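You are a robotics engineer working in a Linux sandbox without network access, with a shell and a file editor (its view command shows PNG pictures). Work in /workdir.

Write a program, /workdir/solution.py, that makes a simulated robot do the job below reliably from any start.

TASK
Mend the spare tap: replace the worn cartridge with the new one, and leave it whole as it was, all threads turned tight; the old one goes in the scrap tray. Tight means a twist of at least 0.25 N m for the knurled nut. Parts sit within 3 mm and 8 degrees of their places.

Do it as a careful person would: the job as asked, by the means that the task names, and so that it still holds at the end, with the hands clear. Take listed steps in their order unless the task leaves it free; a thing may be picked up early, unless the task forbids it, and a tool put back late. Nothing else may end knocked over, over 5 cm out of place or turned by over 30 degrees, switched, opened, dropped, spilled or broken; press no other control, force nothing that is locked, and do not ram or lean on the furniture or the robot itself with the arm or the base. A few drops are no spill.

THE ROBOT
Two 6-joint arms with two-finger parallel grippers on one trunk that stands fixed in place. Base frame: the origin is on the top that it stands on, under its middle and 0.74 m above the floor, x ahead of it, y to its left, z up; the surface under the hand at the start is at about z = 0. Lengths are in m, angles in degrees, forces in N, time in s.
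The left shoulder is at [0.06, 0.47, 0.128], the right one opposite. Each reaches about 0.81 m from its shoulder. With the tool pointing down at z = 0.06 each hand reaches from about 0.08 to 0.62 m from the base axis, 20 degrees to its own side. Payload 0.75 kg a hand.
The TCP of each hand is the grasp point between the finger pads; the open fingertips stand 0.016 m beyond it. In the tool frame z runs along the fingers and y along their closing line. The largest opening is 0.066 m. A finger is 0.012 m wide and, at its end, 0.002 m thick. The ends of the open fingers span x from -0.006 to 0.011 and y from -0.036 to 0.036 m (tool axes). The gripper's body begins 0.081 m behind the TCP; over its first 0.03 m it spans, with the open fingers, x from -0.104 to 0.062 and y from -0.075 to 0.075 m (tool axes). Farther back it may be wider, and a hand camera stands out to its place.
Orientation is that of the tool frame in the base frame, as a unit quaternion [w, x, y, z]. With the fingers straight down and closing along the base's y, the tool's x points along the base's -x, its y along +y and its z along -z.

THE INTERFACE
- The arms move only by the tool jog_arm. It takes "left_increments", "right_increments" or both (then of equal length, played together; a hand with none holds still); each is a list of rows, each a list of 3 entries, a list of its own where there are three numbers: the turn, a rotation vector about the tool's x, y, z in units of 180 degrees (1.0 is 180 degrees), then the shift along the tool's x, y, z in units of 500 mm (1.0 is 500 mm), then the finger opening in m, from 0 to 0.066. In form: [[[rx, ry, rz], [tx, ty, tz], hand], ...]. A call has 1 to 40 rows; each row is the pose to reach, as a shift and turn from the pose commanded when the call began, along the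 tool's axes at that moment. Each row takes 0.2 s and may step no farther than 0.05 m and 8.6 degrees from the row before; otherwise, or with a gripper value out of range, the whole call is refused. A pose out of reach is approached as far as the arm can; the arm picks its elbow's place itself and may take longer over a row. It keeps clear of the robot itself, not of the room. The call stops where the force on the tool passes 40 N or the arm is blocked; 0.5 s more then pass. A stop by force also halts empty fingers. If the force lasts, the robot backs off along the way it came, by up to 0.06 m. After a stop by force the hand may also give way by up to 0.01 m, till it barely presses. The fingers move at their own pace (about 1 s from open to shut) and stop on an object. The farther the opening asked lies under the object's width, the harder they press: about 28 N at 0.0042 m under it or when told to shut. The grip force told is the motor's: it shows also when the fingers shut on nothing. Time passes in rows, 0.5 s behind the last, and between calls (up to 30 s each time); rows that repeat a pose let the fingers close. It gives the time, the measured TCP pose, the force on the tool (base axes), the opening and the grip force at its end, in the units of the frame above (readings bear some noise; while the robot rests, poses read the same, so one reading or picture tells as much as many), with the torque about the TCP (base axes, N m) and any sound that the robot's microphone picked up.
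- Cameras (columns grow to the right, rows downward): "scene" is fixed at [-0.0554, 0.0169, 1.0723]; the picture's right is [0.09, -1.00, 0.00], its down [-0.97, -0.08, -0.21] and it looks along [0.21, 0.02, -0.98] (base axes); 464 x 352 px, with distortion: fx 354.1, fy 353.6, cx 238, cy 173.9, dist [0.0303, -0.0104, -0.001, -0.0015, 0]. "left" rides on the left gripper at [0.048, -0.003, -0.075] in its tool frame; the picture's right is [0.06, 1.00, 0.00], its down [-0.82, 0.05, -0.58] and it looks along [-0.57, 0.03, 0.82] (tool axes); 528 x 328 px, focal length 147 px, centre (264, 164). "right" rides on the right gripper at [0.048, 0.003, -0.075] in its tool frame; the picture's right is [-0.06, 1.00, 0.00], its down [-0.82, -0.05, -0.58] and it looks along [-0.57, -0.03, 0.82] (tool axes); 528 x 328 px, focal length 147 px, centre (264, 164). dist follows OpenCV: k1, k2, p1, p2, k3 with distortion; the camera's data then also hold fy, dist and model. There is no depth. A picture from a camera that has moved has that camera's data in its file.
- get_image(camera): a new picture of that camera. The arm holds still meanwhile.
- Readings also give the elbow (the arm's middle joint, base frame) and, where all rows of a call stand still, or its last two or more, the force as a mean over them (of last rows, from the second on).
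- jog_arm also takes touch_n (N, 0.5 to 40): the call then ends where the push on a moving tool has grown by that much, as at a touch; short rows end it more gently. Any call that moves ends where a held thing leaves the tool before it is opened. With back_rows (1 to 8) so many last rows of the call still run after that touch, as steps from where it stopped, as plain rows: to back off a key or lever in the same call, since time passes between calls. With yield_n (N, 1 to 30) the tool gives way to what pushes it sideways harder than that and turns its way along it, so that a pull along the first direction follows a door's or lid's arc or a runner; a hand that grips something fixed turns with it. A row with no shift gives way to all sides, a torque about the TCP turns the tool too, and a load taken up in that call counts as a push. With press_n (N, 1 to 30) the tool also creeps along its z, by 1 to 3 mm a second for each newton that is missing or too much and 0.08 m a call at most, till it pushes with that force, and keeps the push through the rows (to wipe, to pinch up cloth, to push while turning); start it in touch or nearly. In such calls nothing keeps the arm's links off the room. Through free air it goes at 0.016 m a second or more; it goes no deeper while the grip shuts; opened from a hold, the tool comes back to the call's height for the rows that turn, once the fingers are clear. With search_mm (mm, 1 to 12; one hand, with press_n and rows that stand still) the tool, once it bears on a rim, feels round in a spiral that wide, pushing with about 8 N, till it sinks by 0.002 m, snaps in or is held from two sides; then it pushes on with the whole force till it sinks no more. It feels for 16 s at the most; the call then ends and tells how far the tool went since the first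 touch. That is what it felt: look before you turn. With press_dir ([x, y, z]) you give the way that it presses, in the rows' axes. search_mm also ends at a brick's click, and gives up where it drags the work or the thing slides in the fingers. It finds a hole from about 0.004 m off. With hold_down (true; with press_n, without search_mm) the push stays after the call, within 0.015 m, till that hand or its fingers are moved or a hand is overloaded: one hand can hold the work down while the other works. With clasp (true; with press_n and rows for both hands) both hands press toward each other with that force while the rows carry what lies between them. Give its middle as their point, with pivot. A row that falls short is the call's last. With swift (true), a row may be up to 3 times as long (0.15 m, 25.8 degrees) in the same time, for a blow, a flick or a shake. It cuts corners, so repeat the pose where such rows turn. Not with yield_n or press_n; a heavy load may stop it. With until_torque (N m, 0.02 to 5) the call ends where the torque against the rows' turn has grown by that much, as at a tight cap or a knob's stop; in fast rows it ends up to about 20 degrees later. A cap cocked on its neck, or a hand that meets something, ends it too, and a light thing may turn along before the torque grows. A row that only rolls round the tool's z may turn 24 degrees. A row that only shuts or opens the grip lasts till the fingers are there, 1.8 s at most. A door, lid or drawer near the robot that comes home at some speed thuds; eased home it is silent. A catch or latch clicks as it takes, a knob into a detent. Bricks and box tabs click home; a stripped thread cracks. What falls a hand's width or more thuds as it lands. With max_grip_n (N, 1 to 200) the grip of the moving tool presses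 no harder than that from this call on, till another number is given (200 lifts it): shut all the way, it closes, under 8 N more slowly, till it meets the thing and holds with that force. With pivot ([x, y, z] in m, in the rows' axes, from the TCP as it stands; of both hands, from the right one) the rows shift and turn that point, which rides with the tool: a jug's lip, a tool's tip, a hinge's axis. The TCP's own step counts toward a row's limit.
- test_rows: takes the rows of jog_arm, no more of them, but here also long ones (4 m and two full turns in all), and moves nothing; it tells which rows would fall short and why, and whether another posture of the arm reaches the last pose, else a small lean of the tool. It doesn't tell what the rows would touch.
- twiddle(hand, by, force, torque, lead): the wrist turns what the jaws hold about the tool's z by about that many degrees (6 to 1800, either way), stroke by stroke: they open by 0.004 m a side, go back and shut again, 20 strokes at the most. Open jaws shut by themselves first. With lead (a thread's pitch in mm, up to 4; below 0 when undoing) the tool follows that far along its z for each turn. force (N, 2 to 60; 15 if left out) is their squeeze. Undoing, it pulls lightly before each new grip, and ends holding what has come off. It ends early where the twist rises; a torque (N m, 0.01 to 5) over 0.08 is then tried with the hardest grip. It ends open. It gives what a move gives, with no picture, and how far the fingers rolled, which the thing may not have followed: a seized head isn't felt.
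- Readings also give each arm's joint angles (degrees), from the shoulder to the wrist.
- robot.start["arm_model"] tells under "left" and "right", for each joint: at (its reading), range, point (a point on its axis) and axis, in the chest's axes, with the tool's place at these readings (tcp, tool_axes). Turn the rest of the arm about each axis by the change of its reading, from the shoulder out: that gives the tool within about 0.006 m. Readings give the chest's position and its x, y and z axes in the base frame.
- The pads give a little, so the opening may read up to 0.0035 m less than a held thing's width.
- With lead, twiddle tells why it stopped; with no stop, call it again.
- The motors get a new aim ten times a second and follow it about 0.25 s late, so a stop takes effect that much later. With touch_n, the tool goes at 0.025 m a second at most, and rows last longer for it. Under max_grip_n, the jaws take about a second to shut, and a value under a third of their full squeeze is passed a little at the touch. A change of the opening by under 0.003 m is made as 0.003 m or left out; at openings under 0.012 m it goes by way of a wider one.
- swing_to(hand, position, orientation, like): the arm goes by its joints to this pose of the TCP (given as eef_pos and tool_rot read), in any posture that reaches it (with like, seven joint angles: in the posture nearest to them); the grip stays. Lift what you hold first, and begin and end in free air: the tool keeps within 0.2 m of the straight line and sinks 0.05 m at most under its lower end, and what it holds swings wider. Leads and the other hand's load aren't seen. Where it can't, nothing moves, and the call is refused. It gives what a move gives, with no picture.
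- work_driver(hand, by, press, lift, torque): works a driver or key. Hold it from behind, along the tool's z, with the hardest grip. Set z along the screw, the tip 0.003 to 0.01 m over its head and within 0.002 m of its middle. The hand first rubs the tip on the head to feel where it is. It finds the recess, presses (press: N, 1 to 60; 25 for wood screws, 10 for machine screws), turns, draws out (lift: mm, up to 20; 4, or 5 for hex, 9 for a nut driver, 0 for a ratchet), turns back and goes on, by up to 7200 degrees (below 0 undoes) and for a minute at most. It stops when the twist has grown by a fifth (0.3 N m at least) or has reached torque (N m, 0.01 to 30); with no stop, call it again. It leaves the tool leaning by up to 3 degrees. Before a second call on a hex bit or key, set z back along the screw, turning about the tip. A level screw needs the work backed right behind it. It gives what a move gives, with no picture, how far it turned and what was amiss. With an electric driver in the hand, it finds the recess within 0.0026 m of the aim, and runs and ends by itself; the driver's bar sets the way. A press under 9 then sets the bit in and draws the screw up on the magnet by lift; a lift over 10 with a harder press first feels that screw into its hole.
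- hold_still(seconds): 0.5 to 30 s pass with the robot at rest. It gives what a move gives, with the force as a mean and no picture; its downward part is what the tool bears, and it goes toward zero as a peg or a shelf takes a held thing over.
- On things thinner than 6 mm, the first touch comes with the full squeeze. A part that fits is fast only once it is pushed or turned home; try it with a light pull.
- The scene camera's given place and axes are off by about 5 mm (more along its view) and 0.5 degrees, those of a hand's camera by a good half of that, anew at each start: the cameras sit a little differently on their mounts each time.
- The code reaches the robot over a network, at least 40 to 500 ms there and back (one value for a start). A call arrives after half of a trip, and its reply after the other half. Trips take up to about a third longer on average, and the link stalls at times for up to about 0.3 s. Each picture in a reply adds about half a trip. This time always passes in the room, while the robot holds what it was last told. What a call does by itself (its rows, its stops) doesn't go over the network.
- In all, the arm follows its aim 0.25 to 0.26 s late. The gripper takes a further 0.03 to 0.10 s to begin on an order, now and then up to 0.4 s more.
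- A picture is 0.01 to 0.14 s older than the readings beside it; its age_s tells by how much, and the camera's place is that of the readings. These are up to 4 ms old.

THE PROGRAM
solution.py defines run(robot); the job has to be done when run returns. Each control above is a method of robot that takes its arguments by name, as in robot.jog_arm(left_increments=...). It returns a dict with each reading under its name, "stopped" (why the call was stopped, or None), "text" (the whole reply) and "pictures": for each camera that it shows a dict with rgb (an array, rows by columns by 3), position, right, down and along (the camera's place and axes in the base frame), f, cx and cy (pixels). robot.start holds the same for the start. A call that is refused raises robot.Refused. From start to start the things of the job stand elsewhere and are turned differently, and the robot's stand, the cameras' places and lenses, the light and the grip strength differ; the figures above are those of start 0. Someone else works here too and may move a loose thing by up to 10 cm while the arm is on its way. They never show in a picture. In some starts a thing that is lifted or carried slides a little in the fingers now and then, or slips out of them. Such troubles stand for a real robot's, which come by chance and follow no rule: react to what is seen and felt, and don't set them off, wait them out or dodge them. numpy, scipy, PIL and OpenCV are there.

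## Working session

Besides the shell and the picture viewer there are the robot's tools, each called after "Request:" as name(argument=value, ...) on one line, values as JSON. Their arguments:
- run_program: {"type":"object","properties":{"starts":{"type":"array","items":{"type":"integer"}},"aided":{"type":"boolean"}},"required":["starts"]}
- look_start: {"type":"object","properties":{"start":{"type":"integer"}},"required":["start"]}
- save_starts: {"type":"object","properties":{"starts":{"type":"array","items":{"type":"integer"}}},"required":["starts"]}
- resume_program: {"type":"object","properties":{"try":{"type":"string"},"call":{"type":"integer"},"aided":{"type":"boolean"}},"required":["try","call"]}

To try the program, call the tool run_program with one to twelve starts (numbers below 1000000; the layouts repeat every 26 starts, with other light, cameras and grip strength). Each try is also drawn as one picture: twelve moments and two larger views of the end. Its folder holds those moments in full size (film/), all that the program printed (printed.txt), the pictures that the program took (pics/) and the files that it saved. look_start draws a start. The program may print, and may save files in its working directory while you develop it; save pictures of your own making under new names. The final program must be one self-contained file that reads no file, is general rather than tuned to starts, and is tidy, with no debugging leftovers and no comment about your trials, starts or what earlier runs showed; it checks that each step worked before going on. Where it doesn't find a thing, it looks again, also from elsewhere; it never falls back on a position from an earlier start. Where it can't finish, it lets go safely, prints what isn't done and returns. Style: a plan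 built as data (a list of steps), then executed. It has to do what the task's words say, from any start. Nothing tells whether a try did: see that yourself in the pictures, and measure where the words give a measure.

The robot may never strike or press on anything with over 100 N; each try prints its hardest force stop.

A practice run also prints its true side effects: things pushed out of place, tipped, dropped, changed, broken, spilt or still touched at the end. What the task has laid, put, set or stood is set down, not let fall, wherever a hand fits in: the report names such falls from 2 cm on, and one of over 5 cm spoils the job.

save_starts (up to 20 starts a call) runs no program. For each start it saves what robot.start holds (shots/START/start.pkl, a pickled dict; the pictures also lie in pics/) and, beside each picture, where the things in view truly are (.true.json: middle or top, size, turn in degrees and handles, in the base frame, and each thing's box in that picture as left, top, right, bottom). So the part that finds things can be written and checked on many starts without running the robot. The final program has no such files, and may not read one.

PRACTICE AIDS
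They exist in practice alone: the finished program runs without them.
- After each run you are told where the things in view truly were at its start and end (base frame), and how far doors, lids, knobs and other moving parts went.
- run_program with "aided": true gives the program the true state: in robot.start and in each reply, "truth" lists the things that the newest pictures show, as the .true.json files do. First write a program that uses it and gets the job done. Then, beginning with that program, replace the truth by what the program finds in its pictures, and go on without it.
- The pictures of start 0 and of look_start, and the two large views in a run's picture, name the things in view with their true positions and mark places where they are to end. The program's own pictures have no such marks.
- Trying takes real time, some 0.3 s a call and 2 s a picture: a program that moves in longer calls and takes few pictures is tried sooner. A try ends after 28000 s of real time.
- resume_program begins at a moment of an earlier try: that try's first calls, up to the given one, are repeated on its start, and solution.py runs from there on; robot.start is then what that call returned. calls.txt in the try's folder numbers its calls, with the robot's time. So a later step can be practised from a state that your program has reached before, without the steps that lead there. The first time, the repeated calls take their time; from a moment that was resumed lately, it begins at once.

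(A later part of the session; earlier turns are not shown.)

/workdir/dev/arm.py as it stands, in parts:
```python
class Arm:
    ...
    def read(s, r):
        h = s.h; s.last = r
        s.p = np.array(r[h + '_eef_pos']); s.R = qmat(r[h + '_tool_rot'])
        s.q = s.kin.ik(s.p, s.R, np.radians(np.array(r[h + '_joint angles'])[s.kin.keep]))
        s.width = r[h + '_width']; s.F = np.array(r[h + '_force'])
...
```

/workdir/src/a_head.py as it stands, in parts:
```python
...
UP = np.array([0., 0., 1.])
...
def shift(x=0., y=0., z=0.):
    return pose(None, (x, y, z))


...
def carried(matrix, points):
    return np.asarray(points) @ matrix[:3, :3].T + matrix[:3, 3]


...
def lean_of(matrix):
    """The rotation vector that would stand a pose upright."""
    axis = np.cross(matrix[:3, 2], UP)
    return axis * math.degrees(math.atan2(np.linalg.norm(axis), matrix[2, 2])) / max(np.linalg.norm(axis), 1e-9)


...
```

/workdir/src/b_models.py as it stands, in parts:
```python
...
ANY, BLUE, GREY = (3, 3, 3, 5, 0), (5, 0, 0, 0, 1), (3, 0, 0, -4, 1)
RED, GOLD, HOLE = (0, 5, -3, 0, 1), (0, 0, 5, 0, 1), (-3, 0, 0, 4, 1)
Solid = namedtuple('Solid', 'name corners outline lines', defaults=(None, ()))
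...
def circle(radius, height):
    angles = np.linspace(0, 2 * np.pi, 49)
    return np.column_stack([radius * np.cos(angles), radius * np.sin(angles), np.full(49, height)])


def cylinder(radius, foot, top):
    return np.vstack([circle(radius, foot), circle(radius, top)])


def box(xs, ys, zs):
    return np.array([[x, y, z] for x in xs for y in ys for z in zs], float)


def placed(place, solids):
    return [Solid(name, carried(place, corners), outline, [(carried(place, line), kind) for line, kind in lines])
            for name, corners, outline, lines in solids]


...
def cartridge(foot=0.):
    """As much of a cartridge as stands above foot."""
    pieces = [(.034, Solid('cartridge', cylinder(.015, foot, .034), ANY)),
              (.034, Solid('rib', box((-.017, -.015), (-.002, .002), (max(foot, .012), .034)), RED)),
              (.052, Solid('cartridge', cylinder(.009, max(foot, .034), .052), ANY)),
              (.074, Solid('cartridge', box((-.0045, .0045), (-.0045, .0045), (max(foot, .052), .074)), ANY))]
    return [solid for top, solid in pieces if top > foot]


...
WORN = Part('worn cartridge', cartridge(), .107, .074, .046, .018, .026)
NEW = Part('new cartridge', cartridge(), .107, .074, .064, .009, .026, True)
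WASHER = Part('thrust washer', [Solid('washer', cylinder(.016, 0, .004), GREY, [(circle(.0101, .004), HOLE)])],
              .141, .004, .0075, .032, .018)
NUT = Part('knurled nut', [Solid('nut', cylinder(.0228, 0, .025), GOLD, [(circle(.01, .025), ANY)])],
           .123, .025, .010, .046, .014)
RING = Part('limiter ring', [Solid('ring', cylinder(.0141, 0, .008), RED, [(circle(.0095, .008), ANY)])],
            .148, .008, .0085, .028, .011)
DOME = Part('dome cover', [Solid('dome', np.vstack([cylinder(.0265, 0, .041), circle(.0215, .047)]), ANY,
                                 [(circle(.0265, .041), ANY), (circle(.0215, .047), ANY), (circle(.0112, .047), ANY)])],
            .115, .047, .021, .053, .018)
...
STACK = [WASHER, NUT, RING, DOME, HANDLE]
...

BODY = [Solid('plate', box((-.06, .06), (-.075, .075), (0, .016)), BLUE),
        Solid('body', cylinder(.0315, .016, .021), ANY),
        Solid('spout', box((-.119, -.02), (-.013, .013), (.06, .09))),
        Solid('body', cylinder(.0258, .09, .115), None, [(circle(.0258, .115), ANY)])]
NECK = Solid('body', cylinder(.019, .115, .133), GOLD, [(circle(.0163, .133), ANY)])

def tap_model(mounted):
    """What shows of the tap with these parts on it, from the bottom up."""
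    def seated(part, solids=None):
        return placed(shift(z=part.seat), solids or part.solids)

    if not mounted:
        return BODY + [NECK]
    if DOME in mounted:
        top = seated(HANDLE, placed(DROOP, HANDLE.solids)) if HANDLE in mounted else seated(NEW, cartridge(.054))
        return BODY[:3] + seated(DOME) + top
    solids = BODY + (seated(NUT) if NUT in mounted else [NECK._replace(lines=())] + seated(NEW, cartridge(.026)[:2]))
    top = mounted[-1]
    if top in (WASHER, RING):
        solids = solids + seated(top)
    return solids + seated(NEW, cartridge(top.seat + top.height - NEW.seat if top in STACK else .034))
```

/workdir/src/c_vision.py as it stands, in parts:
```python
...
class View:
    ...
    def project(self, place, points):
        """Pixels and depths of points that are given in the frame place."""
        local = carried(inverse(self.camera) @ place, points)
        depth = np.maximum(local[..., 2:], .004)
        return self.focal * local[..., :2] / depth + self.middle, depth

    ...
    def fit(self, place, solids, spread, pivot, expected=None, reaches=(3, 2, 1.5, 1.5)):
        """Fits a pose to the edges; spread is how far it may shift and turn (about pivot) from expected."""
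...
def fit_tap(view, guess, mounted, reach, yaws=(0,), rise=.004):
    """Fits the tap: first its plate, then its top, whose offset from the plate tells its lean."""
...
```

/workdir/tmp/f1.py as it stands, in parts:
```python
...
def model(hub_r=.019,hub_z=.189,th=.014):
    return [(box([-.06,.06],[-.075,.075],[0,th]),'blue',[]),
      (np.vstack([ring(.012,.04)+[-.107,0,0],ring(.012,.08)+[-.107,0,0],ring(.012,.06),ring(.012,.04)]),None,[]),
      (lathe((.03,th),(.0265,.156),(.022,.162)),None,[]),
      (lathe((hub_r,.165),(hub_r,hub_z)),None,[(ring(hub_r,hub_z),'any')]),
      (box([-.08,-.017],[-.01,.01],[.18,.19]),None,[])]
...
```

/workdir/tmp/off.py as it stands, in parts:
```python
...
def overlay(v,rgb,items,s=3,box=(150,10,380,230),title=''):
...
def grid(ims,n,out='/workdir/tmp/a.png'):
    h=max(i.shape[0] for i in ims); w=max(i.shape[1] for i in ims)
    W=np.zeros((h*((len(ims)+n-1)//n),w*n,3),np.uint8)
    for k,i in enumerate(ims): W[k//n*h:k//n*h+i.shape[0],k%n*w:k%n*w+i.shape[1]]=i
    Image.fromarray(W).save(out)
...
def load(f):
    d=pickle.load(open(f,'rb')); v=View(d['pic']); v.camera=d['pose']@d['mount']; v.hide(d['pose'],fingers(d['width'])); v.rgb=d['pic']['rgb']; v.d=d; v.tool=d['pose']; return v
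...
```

View /workdir/tmp/a.png

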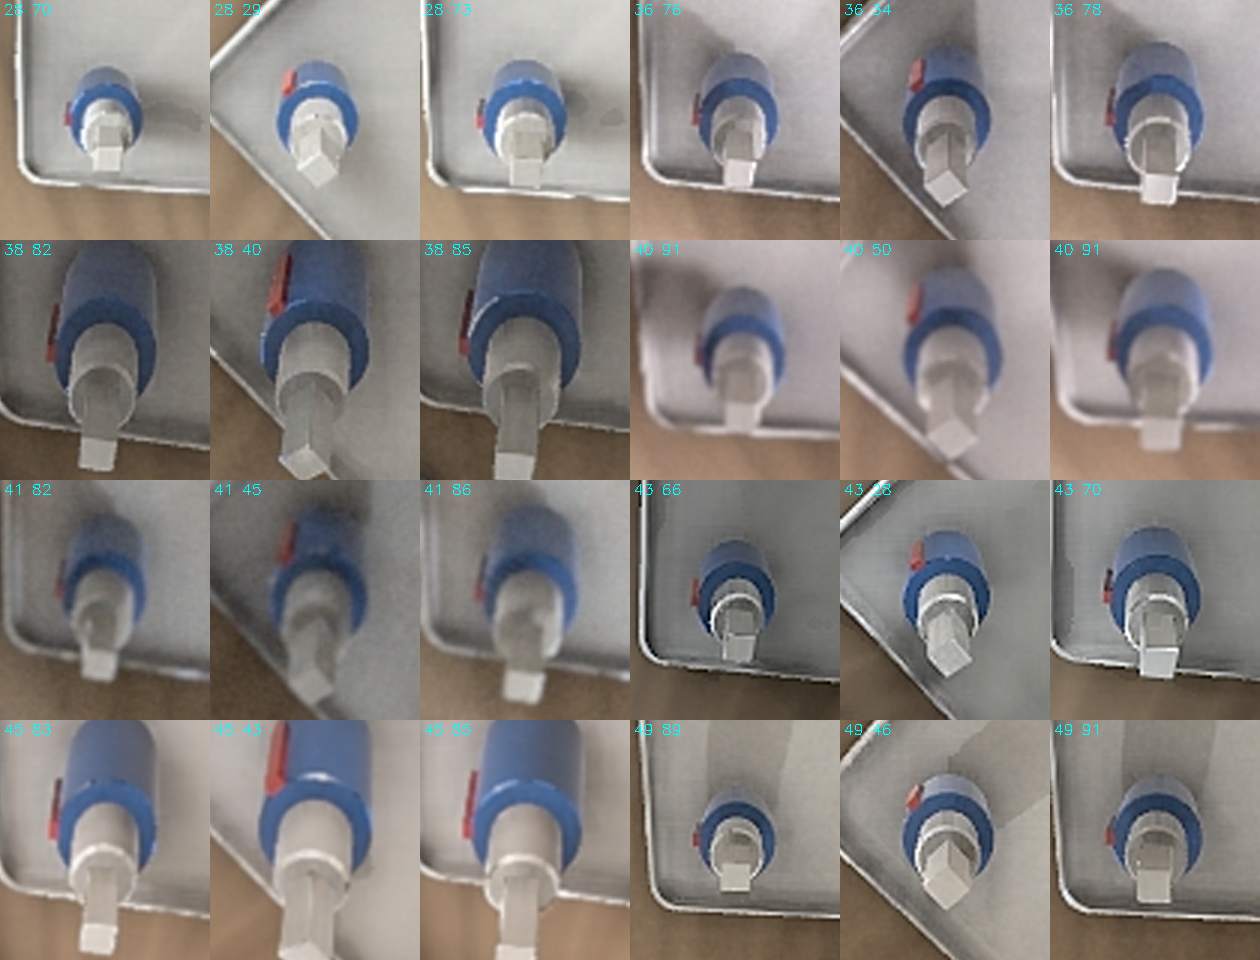

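```bash
cd /workdir && export OMP_NUM_THREADS=1 OPENBLAS_NUM_THREADS=1 && for s in 26 28 38 49; do echo == $s; grep -E "fit_tap|== step| w (2[678]|4[56]|3[12])\.[0-9] g 3" runs/020_start$s/log.txt | awk '/== step/{print;c=0;next} /fit_tap/{print;next} {if(c<1)print; c++}' | cut -c1-150; done
```

```text
== 26
== step 0 at call 0: find the tap
     fit_tap 0.71 [243.0 -44.4   0.2] yaw -16.0 lean [-0.5 -2.8] top [250.4 -45.7 150.0] armlean [0.0 0.0]
== step 1 at call 8: look for room on the table
     fit_tap 0.80 [254.7 -45.5   2.6] yaw -16.3 lean [-0.2  0.3] top [253.9 -45.9 152.6] armlean [-0.5 -2.8]
== step 2 at call 17: take off the mixer handle
     fit_tap 0.79 [253.7 -46.3   1.3] yaw -16.3 lean [-0.0 -0.2] top [254.2 -46.5 151.3] armlean [-0.7 -2.5]
== step 3 at call 46: take off the dome cover
     fit_tap 0.75 [254.2 -46.8   1.2] yaw -16.6 lean [-0.0  0.1] top [253.9 -46.8 151.2] armlean [-0.7 -2.7]
== step 4 at call 78: take off the limiter ring
     fit_tap 0.86 [253.8 -46.8   1.8] yaw -16.6 lean [0.2 0.2] top [253.4 -46.4 151.8] armlean [-0.8 -2.6]
  #98 134s r [254.6 -47.5 165.0] yaw -16.3 lean [-0.1 -0.0] F [-0.6, -0.6, 13.2] Tz 0.03 w 27.3 g 33.0  
== step 5 at call 112: undo the knurled nut
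     fit_tap 0.81 [253.1 -46.6   3.4] yaw -16.5 lean [0.1 0.3] top [252.4 -46.4 153.4] armlean [-0.6 -2.4]
  #132 182s r [252.8 -45.5 143.3] yaw -85.9 lean [ 0.0 -0.2] F [-0.8, 0.4, 3.6] Tz 0.01 w 45.5 g 33.1  
== step 6 at call 152: take off the knurled nut
     fit_tap 0.83 [252.1 -46.0   5.0] yaw -16.6 lean [-0.2 -0.4] top [253.0 -46.6 155.0] armlean [-0.5 -2.2]
     fit_tap 0.81 [253.5 -46.8   5.3] yaw -16.7 lean [0.1 0.1] top [253.1 -46.7 155.3] armlean [-0.7 -2.5]
     fit_tap 0.81 [253.0 -46.4   5.3] yaw -16.6 lean [ 0.0 -0.0] top [253.1 -46.3 155.3] armlean [-0.7 -2.4]
  #194 308s r [255.2 -46.7 151.6] yaw -16.7 lean [ 0.4 -0.2] F [-0.5, -2.0, 0.3] Tz 0.02 w 46.1 g 32.4  
== step 7 at call 210: take off the thrust washer
     fit_tap 0.88 [253.4 -46.6   6.7] yaw -16.5 lean [0.1 0.4] top [252.2 -46.2 156.7] armlean [-0.7 -2.4]
     fit_tap 0.87 [251.4 -46.0   3.8] yaw -16.6 lean [-0.0 -0.2] top [251.9 -46.1 153.8] armlean [-0.5 -2.0]
     fit_tap 0.89 [252.2 -46.2   5.1] yaw -16.6 lean [0.1 0.1] top [251.8 -45.9 155.1] armlean [-0.6 -2.2]
== 28
== step 0 at call 0: find the tap
     fit_tap 0.82 [206.4  15.4  -3.2] yaw 2.8 lean [-1.6  2.1] top [201.0  11.2 146.6] armlean [0.0 0.0]
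== step 1 at call 10: look for room on the table
     fit_tap 0.82 [197.7   8.2  -3.6] yaw 2.6 lean [0.0 0.2] top [197.3   8.3 146.4] armlean [-1.6  2.1]
== step 2 at call 19: take off the mixer handle
     fit_tap 0.82 [197.1   8.2  -2.0] yaw 2.7 lean [0.0 0.2] top [196.5   8.3 148.0] armlean [-1.6  2.2]
== step 3 at call 48: take off the dome cover
     fit_tap 0.75 [195.9   7.5  -5.4] yaw 2.6 lean [ 0.2 -0.4] top [196.9   8.1 144.6] armlean [-1.5  2.4]
== step 4 at call 84: take off the limiter ring
     fit_tap 0.82 [197.7   8.8  -2.1] yaw 2.6 lean [-0.2  0.7] top [195.9   8.2 147.9] armlean [-1.3  2.0]
  #101 114s l [197.4   8.8 161.1] yaw 2.9 lean [ 0.3 -0.1] F [-1.3, 0.8, 1.4] Tz 0.0 w 27.4 g 33.7  
== step 5 at call 115: undo the knurled nut
     fit_tap 0.79 [195.3   8.0  -3.2] yaw 2.5 lean [ 0.1 -0.2] top [195.7   8.2 146.8] armlean [-1.6  2.7]
  #134 154s l [196.2   8.7 135.3] yaw 135.1 lean [-0.3  0.1] F [0.1, 2.8, -1.0] Tz -0.02 w 45.5 g 32.4  
== step 6 at call 154: take off the knurled nut
     fit_tap 0.80 [196.0   8.4  -0.6] yaw 2.6 lean [-0.0 -0.3] top [196.7   8.3 149.4] armlean [-1.4  2.6]
  #168 235s l [198.6   8.6 147.0] yaw 2.2 lean [0.0 0.1] F [0.4, 0.1, -0.2] Tz 0.01 w 46.2 g 32.8  
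== step 7 at call 184: take off the thrust washer
     fit_tap 0.83 [196.7   8.5  -0.7] yaw 2.5 lean [-0.2  0.7] top [195.0   8.0 149.3] armlean [-1.5  2.3]
  #200 273s l [197.2   8.8 157.1] yaw 2.8 lean [ 0.1 -0.0] F [0.0, 1.3, 0.3] Tz -0.01 w 31.4 g 33.1  
== 38
== step 0 at call 0: find the tap
     fit_tap 0.64 [ 143.7 -115.0    2.9] yaw -4.4 lean [-2.3 -4.9] top [ 156.5 -121.0  152.3] armlean [0.0 0.0]
== step 1 at call 8: look for room on the table
     fit_tap 0.68 [ 165.5 -122.6    5.0] yaw -5.1 lean [-0.3  0.3] top [ 164.7 -123.5  155.0] armlean [-2.3 -4.9]
== step 2 at call 17: take off the mixer handle
     fit_tap 0.70 [ 164.9 -123.9    4.9] yaw -4.9 lean [0.1 0.2] top [ 164.4 -123.7  154.9] armlean [-2.6 -4.6]
== 49
== step 0 at call 0: find the tap
     fit_tap 0.75 [256.5  25.9   0.9] yaw 7.4 lean [ 0.8 -0.1] top [256.9  28.0 150.9] armlean [0.0 0.0]
== step 1 at call 10: look for room on the table
     fit_tap 0.74 [256.8  29.5   3.4] yaw 6.9 lean [0.4 0.2] top [256.3  30.5 153.4] armlean [ 0.8 -0.1]
== step 2 at call 19: take off the mixer handle
     fit_tap 0.66 [256.3  29.8   0.5] yaw 6.9 lean [ 0.3 -0.1] top [256.7  30.6 150.5] armlean [1.2 0.1]
     fit_tap 0.72 [256.7  30.8   0.0] yaw 6.7 lean [-0.1 -0.1] top [257.0  30.6 150.0] armlean [ 1.5 -0.1]
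== step 3 at call 52: take off the dome cover
     fit_tap 0.81 [257.1  31.0  -1.2] yaw 7.2 lean [-0.2 -0.0] top [257.2  30.5 148.8] armlean [ 1.4 -0.2]
== step 4 at call 82: take off the limiter ring
     fit_tap 0.90 [257.8  31.1   3.6] yaw 7.2 lean [-0.4  0.7] top [256.0  30.0 153.6] armlean [ 1.2 -0.2]
  #97 112s l [257.1  30.2 164.9] yaw 7.2 lean [0.1 0.3] F [0.9, -1.5, 1.0] Tz 0.02 w 27.3 g 31.8  
== step 5 at call 111: undo the knurled nut
     fit_tap 0.88 [254.6  29.4   2.8] yaw 7.2 lean [ 0.1 -0.2] top [255.1  29.6 152.8] armlean [0.8 0.5]
  #129 153s l [254.7  29.9 147.1] yaw 144.1 lean [ 0.4 -0.2] F [0.6, -2.4, 3.1] Tz 0.03 w 45.5 g 32.3  
== step 6 at call 149: take off the knurled nut
     fit_tap 0.84 [255.3  29.9   6.7] yaw 7.2 lean [-0.1  0.0] top [255.2  29.7 156.7] armlean [0.9 0.3]
  #164 237s l [257.0  30.3 154.7] yaw 7.3 lean [0.1 0.1] F [1.8, -2.9, 0.4] Tz 0.0 w 45.8 g 31.8  
== step 7 at call 179: take off the thrust washer
     fit_tap 0.89 [255.2  29.6   5.6] yaw 7.1 lean [-0.1  0.3] top [254.4  29.4 155.6] armlean [0.8 0.3]
     fit_tap 0.87 [254.1  29.4   5.3] yaw 7.2 lean [0.2 0.1] top [253.8  29.9 155.3] armlean [0.8 0.6]
  #218 296s l [255.5  30.4 159.2] yaw 6.8 lean [-0.5 -0.3] F [-1.0, 1.5, 1.8] Tz -0.02 w 31.5 g 31.2  
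== step 8 at call 232: put the worn cartridge in the scrap tray
     fit_tap 0.78 [259.0  26.9   3.7] yaw 5.6 lean [0.3 0.5] top [257.7  27.8 153.7] armlean [0.0 0.0]
```

```bash
cd /workdir && export OMP_NUM_THREADS=1 OPENBLAS_NUM_THREADS=1 && cat > tmp/n2.py <<'E'
exec(open('/workdir/tmp/off.py').read())
import collections
PARTS={p.name:p for p in STACK+[WORN,NEW]}
Z={26:.001,28:-.0029,49:.0009}
R=collections.defaultdict(list); ims=[]
for s in Z:
    fits=pickle.load(open(f'/workdir/runs/020_start{s}/fits.pkl','rb'))
    for n,name,P,sup,_ in fits[1:]:
        if name!='fit_tap': continue
        v=load(f'/workdir/runs/020_start{s}/v{n:03d}.pkl'); st=v.d['state']
        if v.d['side']!=st['main']: continue
        mounted=[PARTS[k] for k in st['mounted']]; model=tap_model(mounted)
        loose = mounted[-1] is NUT and any(n>c for c in [{26:152,28:154,49:149}[s]])
        if loose: model=[placed(shift(z=.0055),[m])[0] if m.name=='nut' else m for m in model]
        along=carried(P,UP*.13)-v.camera[:3,3]; G=shift(*along*(Z[s]-P[2,3])/along[2])@P
        F=v.fit(G,model,[.01,.01,.00001,4,4,4],carried(G,UP*.14))
        px,nr,ms,w,ow,pts=v.last; d=v.project(F.pose,pts)[1][:,0]
        print(s,n,mounted[-1].name,loose,'%.2f'%F.support,carried(F.pose,UP*.15)*1000,lean_of(F.pose)[:2])
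        for k in range(len(ms)):
            if w[k]<.2 or abs(ms[k])>1.3: continue
            r=np.hypot(*pts[k,:2]); nm=model[ow[k]].name
            side='LR' if abs(nr[k,0])>.7 else 'near' if nr[k,1]<0 else 'far'
            key=(nm,round(r*1000) if nm in('body','nut','ring','washer','dome') else 0,round(pts[k,2]*1000) if abs(pts[k,2]*1000-round(pts[k,2]*1000))<.01 or abs(pts[k,2]*2000-round(pts[k,2]*2000))<.01 else -1,side)
            R[key].append((s,ms[k]*d[k]/v.focal*1000))
        if s==49 or s==26:
            c=v.project(F.pose,UP*.12)[0]; ims.append(overlay(v,v.rgb,[(F.pose,model)],s=4,box=(int(c[0])-40,int(c[1])-45,int(c[0])+40,int(c[1])+40),title=f'{s} {n}'))
for k in sorted(R):
    a=np.array(R[k])
    if len(a)>40: print(k,len(a),[ '%.2f'%np.median(a[a[:,0]==s,1]) if (a[:,0]==s).sum()>5 else '-' for s in Z])
grid([ims[k] for k in (2,3,4,5,8,13,14,15,16,17,18,12)],4)
E
python3 tmp/n2.py
```

```text
26 11 mixer handle False 0.80 [254.28 -46.08 151.00] [-0.24  0.15]
26 20 mixer handle False 0.78 [254.32 -46.43 151.00] [-0.04 -0.22]
26 49 dome cover False 0.76 [254.01 -46.88 151.00] [-0.04  0.08]
26 81 limiter ring False 0.84 [253.61 -46.47 151.00] [ 0.12  0.07]
26 115 knurled nut False 0.80 [253.07 -46.56 151.00] [-0.01 -0.09]
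26 153 knurled nut True 0.81 [253.14 -46.63 151.00] [-0.19 -0.50]
26 168 knurled nut True 0.80 [253.42 -46.91 151.00] [-0.02 -0.07]
26 180 knurled nut True 0.80 [253.28 -46.48 151.00] [-0.04 -0.20]
26 213 thrust washer False 0.76 [253.26 -46.57 151.00] [-0.02  0.02]
26 232 thrust washer False 0.75 [252.53 -46.39 151.00] [-0.16 -0.53]
26 245 thrust washer False 0.72 [252.25 -46.08 151.00] [ 0.03 -0.06]
28 13 mixer handle False 0.82 [ 197.16    8.36  147.10] [ 0.03  0.24]
28 22 mixer handle False 0.83 [ 196.75    8.28  147.10] [ 0.02  0.12]
28 51 dome cover False 0.73 [ 196.02    8.30  147.10] [ 0.12 -0.02]
28 87 limiter ring False 0.83 [ 196.16    8.18  147.09] [-0.24  0.58]
28 118 knurled nut False 0.79 [ 195.65    8.23  147.10] [ 0.09 -0.14]
28 155 knurled nut True 0.81 [ 195.91    8.35  147.10] [ 0.01  0.04]
28 187 thrust washer False 0.81 [ 195.47    8.20  147.09] [-0.09  0.48]
49 13 mixer handle False 0.67 [ 256.52   30.35  150.90] [ 0.59  0.13]
49 22 mixer handle False 0.67 [ 256.62   30.57  150.90] [ 0.24 -0.11]
49 31 mixer handle False 0.76 [ 256.91   30.59  150.90] [-0.22 -0.04]
49 55 dome cover False 0.78 [ 256.67   30.47  150.90] [-0.45  0.19]
49 85 limiter ring False 0.83 [ 256.65   30.08  150.89] [-0.30  0.36]
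49 114 knurled nut False 0.72 [ 255.60   29.72  150.90] [ 0.22 -0.45]
49 150 knurled nut True 0.72 [ 255.93   29.67  150.90] [ 0.08 -0.35]
49 182 thrust washer False 0.62 [ 255.36   29.59  150.90] [ 0.10 -0.12]
49 203 thrust washer False 0.67 [ 254.94   30.03  150.90] [ 0.29 -0.42]
('body', 19, 115, 'near') 49 ['0.05', '1.14', '1.10']
('body', 19, 133, 'LR') 50 ['0.95', '0.50', '0.36']
('body', 26, 115, 'LR') 314 ['0.54', '-0.05', '0.26']
('body', 26, 115, 'near') 272 ['0.06', '-0.09', '0.21']
('body', 31, 16, 'LR') 42 ['-0.33', '-0.04', '-0.14']
('body', 31, 21, 'LR') 269 ['-0.31', '0.60', '-0.26']
('cartridge', 0, -1, 'LR') 178 ['0.23', '0.15', '0.13']
('cartridge', 0, 148, 'LR') 42 ['-0.15', '0.07', '-0.31']
('cartridge', 0, 159, 'LR') 152 ['0.74', '0.86', '0.85']
('cartridge', 0, 159, 'near') 63 ['-0.25', '-0.41', '-0.30']
('cartridge', 0, 181, 'LR') 142 ['0.24', '0.35', '0.15']
('cartridge', 0, 181, 'far') 97 ['0.38', '0.15', '0.15']
('dome', 11, 162, 'LR') 53 ['-0.20', '-0.36', '-0.09']
('dome', 21, 162, 'LR') 186 ['-0.49', '-0.45', '-0.45']
('dome', 21, 162, 'near') 79 ['-0.34', '-0.35', '-0.23']
('dome', 26, -1, 'LR') 62 ['0.67', '-0.71', '-0.57']
('dome', 26, 156, 'LR') 579 ['-0.38', '-0.48', '-0.42']
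('dome', 26, 156, 'far') 119 ['-0.41', '-0.38', '-0.32']
('dome', 26, 156, 'near') 113 ['-0.71', '-0.64', '-0.67']
('handle', 0, -1, 'LR') 838 ['0.03', '0.08', '-0.09']
('handle', 0, -1, 'far') 94 ['0.01', '0.02', '-0.31']
('handle', 0, -1, 'near') 97 ['0.20', '0.26', '0.19']
('nut', 23, -1, 'LR') 52 ['-0.30', '-0.76', '-0.44']
('nut', 23, 148, 'LR') 161 ['-0.42', '-0.84', '-0.14']
('nut', 23, 148, 'far') 100 ['-0.12', '-0.37', '-0.01']
('nut', 23, 154, 'LR') 124 ['-0.17', '-0.59', '-0.12']
('nut', 23, 154, 'far') 77 ['-0.06', '-0.22', '-0.06']
('plate', 0, 16, 'LR') 2023 ['0.91', '0.55', '1.16']
('plate', 0, 16, 'far') 437 ['1.94', '1.07', '1.71']
('plate', 0, 16, 'near') 940 ['0.18', '0.10', '0.14']
('ring', 14, 156, 'LR') 43 ['0.28', '0.74', '0.15']
('washer', 16, 141, 'LR') 46 ['0.13', '0.38', '0.20']
('washer', 16, 141, 'near') 65 ['0.06', '0.26', '-0.03']
('washer', 16, 145, 'LR') 86 ['0.30', '0.22', '0.36']
```

View /workdir/tmp/a.png

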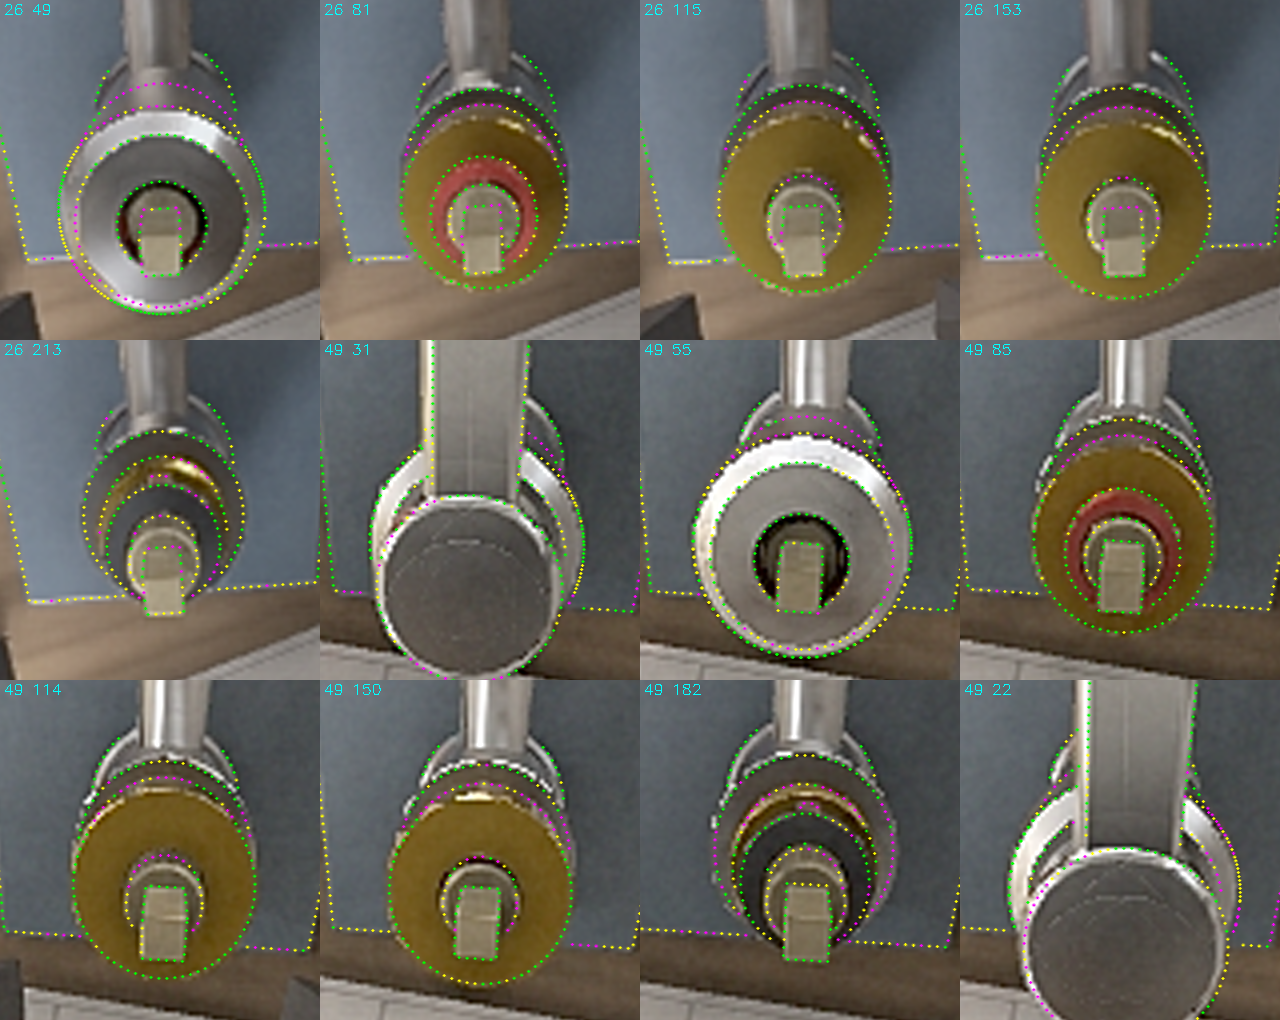

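```bash
cd /workdir && export OMP_NUM_THREADS=1 OPENBLAS_NUM_THREADS=1 && cp -r src src_v020 && python3 - <<'E'
import re
p='/workdir/src/b_models.py'; t=open(p).read()
t=t.replace("(.052, Solid('cartridge', cylinder(.009, max(foot, .034), .052), ANY))","(.055, Solid('cartridge', cylinder(.0095, max(foot, .034), .055), ANY))")
t=t.replace("box((-.0045, .0045), (-.0045, .0045), (max(foot, .052), .074))","box((-.0047, .0047), (-.0047, .0047), (max(foot, .055), .074))")
t=t.replace("cylinder(.016, 0, .004), GREY, [(circle(.0101, .004), HOLE)]","cylinder(.0162, 0, .004), GREY, [(circle(.0105, .004), HOLE)]")
t=t.replace("cylinder(.0228, 0, .025), GOLD, [(circle(.01, .025), ANY)]","cylinder(.0225, 0, .025), GOLD, [(circle(.0105, .025), ANY)]")
t=t.replace("cylinder(.0141, 0, .008), RED, [(circle(.0095, .008), ANY)]","cylinder(.0144, 0, .008), RED, [(circle(.0102, .008), ANY)]")
t=t.replace("cylinder(.0265, 0, .041), circle(.0215, .047)","cylinder(.026, 0, .041), circle(.021, .047)").replace("(circle(.0265, .041), ANY), (circle(.0215, .047), ANY), (circle(.0112, .047), ANY)","(circle(.026, .041), ANY), (circle(.021, .047), ANY), (circle(.011, .047), ANY)")
t=t.replace("(0, .016)), BLUE)","(0, .0195)), BLUE)").replace("cylinder(.0315, .016, .021)","cylinder(.0312, .0195, .024)")
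t=t.replace("cylinder(.0258, .09, .115), None, [(circle(.0258, .115), ANY)]","cylinder(.026, .09, .115), None, [(circle(.026, .115), ANY)]").replace("cylinder(.019, .115, .133)","cylinder(.0195, .115, .133)")
t=t.replace("cartridge(.054)","cartridge(.055)")
open(p,'w').write(t)
E
python3 tmp/n2.py; cat > tmp/n3.py <<'E'
exec(open('/workdir/tmp/off.py').read())
PARTS={p.name:p for p in STACK+[WORN,NEW]}
Z={26:.001,28:-.0029,49:.0009}
for s in Z:
    fits=pickle.load(open(f'/workdir/runs/020_start{s}/fits.pkl','rb')); out=[]
    for n,name,P,sup,_ in fits[1:]:
        if name!='fit_tap': continue
        v=load(f'/workdir/runs/020_start{s}/v{n:03d}.pkl'); st=v.d['state']
        mounted=[PARTS[k] for k in st['mounted']]
        F=fit_tap(v,st['tap'],mounted,.012); t=carried(F.pose,UP*.15)*1000
        out.append('%s %.2f %.1f %.1f z%+.1f'%(mounted[-1].name.split()[-1],F.support,t[0],t[1],t[2]-150-Z[s]*1000))
    print(s,' | '.join(out))
E
python3 tmp/n3.py
```

```text
26 11 mixer handle False 0.83 [254.17 -46.11 151.00] [-0.26  0.21]
26 20 mixer handle False 0.83 [254.19 -46.48 151.00] [-0.06 -0.14]
26 49 dome cover False 0.85 [253.93 -46.73 151.00] [ 0.03  0.20]
26 81 limiter ring False 0.88 [253.81 -46.56 151.00] [ 0.05  0.05]
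26 115 knurled nut False 0.86 [253.17 -46.60 151.00] [-0.02 -0.05]
26 153 knurled nut True 0.88 [253.21 -46.64 151.00] [-0.25 -0.44]
26 168 knurled nut True 0.89 [253.49 -46.88 151.00] [-0.04 -0.03]
26 180 knurled nut True 0.88 [253.37 -46.55 151.00] [-0.09 -0.16]
26 213 thrust washer False 0.90 [253.42 -46.66 151.00] [-0.05  0.00]
26 232 thrust washer False 0.87 [252.47 -46.25 151.00] [-0.13 -0.44]
26 245 thrust washer False 0.86 [252.66 -46.21 151.00] [-0.03 -0.20]
28 13 mixer handle False 0.85 [ 197.07    8.15  147.10] [ 0.05  0.30]
28 22 mixer handle False 0.85 [ 196.65    8.10  147.10] [ 0.01  0.17]
28 51 dome cover False 0.88 [ 196.03    7.96  147.10] [ 0.03  0.01]
28 87 limiter ring False 0.90 [ 196.36    8.21  147.09] [-0.21  0.50]
28 118 knurled nut False 0.85 [ 195.59    8.13  147.10] [ 0.05 -0.12]
28 155 knurled nut True 0.86 [ 196.05    8.37  147.10] [-0.00 -0.02]
28 187 thrust washer False 0.86 [ 195.52    8.21  147.09] [-0.08  0.42]
49 13 mixer handle False 0.84 [ 256.32   30.19  150.90] [ 0.31  0.20]
49 22 mixer handle False 0.84 [ 256.40   30.34  150.90] [-0.06  0.02]
49 31 mixer handle False 0.89 [ 256.65   30.64  150.90] [-0.40  0.03]
49 55 dome cover False 0.93 [ 256.62   30.39  150.90] [-0.56  0.30]
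49 85 limiter ring False 0.93 [ 256.69   30.14  150.89] [-0.37  0.39]
49 114 knurled nut False 0.89 [ 255.52   29.68  150.90] [ 0.06 -0.35]
49 150 knurled nut True 0.88 [ 255.81   29.69  150.90] [-0.06 -0.23]
49 182 thrust washer False 0.87 [ 255.27   29.61  150.90] [ 0.05 -0.03]
49 203 thrust washer False 0.85 [ 254.83   30.10  150.90] [ 0.28 -0.33]
('body', 19, 115, 'near') 54 ['-0.21', '0.62', '0.60']
('body', 19, 133, 'LR') 62 ['0.56', '0.38', '-0.13']
('body', 26, 115, 'LR') 344 ['0.34', '-0.21', '0.39']
('body', 26, 115, 'near') 275 ['-0.03', '-0.24', '-0.01']
('body', 31, 20, 'LR') 43 ['0.08', '0.34', '0.10']
('body', 31, 24, 'LR') 256 ['-0.06', '0.70', '0.08']
('cartridge', 0, -1, 'LR') 182 ['-0.02', '-0.03', '-0.03']
('cartridge', 0, 145, 'near') 41 ['0.26', '0.15', '0.12']
('cartridge', 0, 148, 'LR') 44 ['-0.43', '-0.19', '-0.33']
('cartridge', 0, 162, 'LR') 172 ['-0.17', '-0.21', '-0.02']
('cartridge', 0, 162, 'near') 77 ['0.42', '0.51', '0.33']
('cartridge', 0, 181, 'LR') 158 ['-0.04', '0.17', '-0.06']
('cartridge', 0, 181, 'far') 101 ['0.18', '-0.06', '0.10']
('dome', 11, 162, 'LR') 54 ['0.03', '-0.02', '0.05']
('dome', 21, 162, 'LR') 177 ['-0.03', '-0.10', '-0.05']
('dome', 21, 162, 'far') 50 ['-0.43', '-0.82', '-0.28']
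('dome', 21, 162, 'near') 76 ['0.06', '0.09', '0.22']
('dome', 26, -1, 'LR') 79 ['-0.59', '-0.51', '-0.26']
('dome', 26, 156, 'LR') 565 ['-0.06', '-0.19', '0.02']
('dome', 26, 156, 'far') 117 ['0.11', '0.07', '0.17']
('dome', 26, 156, 'near') 115 ['-0.30', '-0.22', '-0.24']
('handle', 0, -1, 'LR') 859 ['0.03', '0.06', '-0.08']
('handle', 0, -1, 'far') 101 ['0.15', '0.03', '-0.78']
('handle', 0, -1, 'near') 103 ['0.08', '0.21', '-0.02']
('nut', 22, -1, 'LR') 57 ['-0.01', '-0.71', '-0.12']
('nut', 22, 148, 'LR') 160 ['-0.16', '-0.49', '0.16']
('nut', 22, 148, 'far') 98 ['0.02', '-0.13', '0.30']
('nut', 22, 154, 'LR') 122 ['0.10', '-0.35', '0.23']
('nut', 22, 154, 'far') 79 ['0.14', '-0.06', '0.20']
('plate', 0, 19, 'LR') 129 ['-0.05', '-0.33', '0.30']
('plate', 0, 19, 'near') 52 ['0.21', '-0.00', '-0.14']
('plate', 0, 20, 'LR') 1931 ['0.02', '-0.35', '0.27']
('plate', 0, 20, 'far') 448 ['0.56', '-0.21', '0.27']
('plate', 0, 20, 'near') 901 ['0.17', '-0.03', '0.09']
('ring', 14, 156, 'LR') 41 ['-0.10', '0.37', '-0.19']
('washer', 16, 141, 'LR') 47 ['0.18', '0.11', '0.20']
('washer', 16, 141, 'near') 63 ['-0.25', '-0.29', '-0.01']
('washer', 16, 145, 'LR') 90 ['0.08', '-0.04', '0.22']
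26 handle 0.84 254.0 -45.9 z+1.3 | handle 0.83 253.9 -46.3 z+1.5 | cover 0.86 253.9 -46.7 z+0.1 | ring 0.90 254.1 -46.7 z-1.1 | nut 0.86 253.6 -46.8 z-1.4 | nut 0.76 253.2 -46.6 z+1.0 | nut 0.79 253.2 -46.7 z+1.2 | nut 0.72 254.5 -46.9 z+3.5 | washer 0.90 253.4 -46.6 z+0.0 | washer 0.87 252.2 -46.2 z+1.3 | washer 0.87 252.5 -46.2 z+1.1
28 handle 0.86 197.0 8.2 z+0.3 | handle 0.85 196.5 8.1 z+0.4 | cover 0.89 196.5 8.0 z-1.9 | ring 0.90 196.4 8.2 z-0.3 | nut 0.85 196.5 8.2 z-2.5 | nut 0.79 197.6 8.4 z+1.7 | washer 0.87 196.0 8.3 z-2.1
49 handle 0.82 256.4 30.3 z-1.7 | handle 0.88 256.5 30.5 z-1.4 | handle 0.89 256.6 30.6 z+0.4 | cover 0.94 256.8 30.4 z-0.6 | ring 0.93 256.6 30.1 z+0.5 | nut 0.90 255.2 29.6 z+1.2 | nut 0.77 256.6 29.8 z+3.6 | washer 0.89 254.6 29.5 z+2.8 | washer 0.87 254.1 30.0 z+2.5 | cartridge 0.79 258.4 29.1 z-1.3
```

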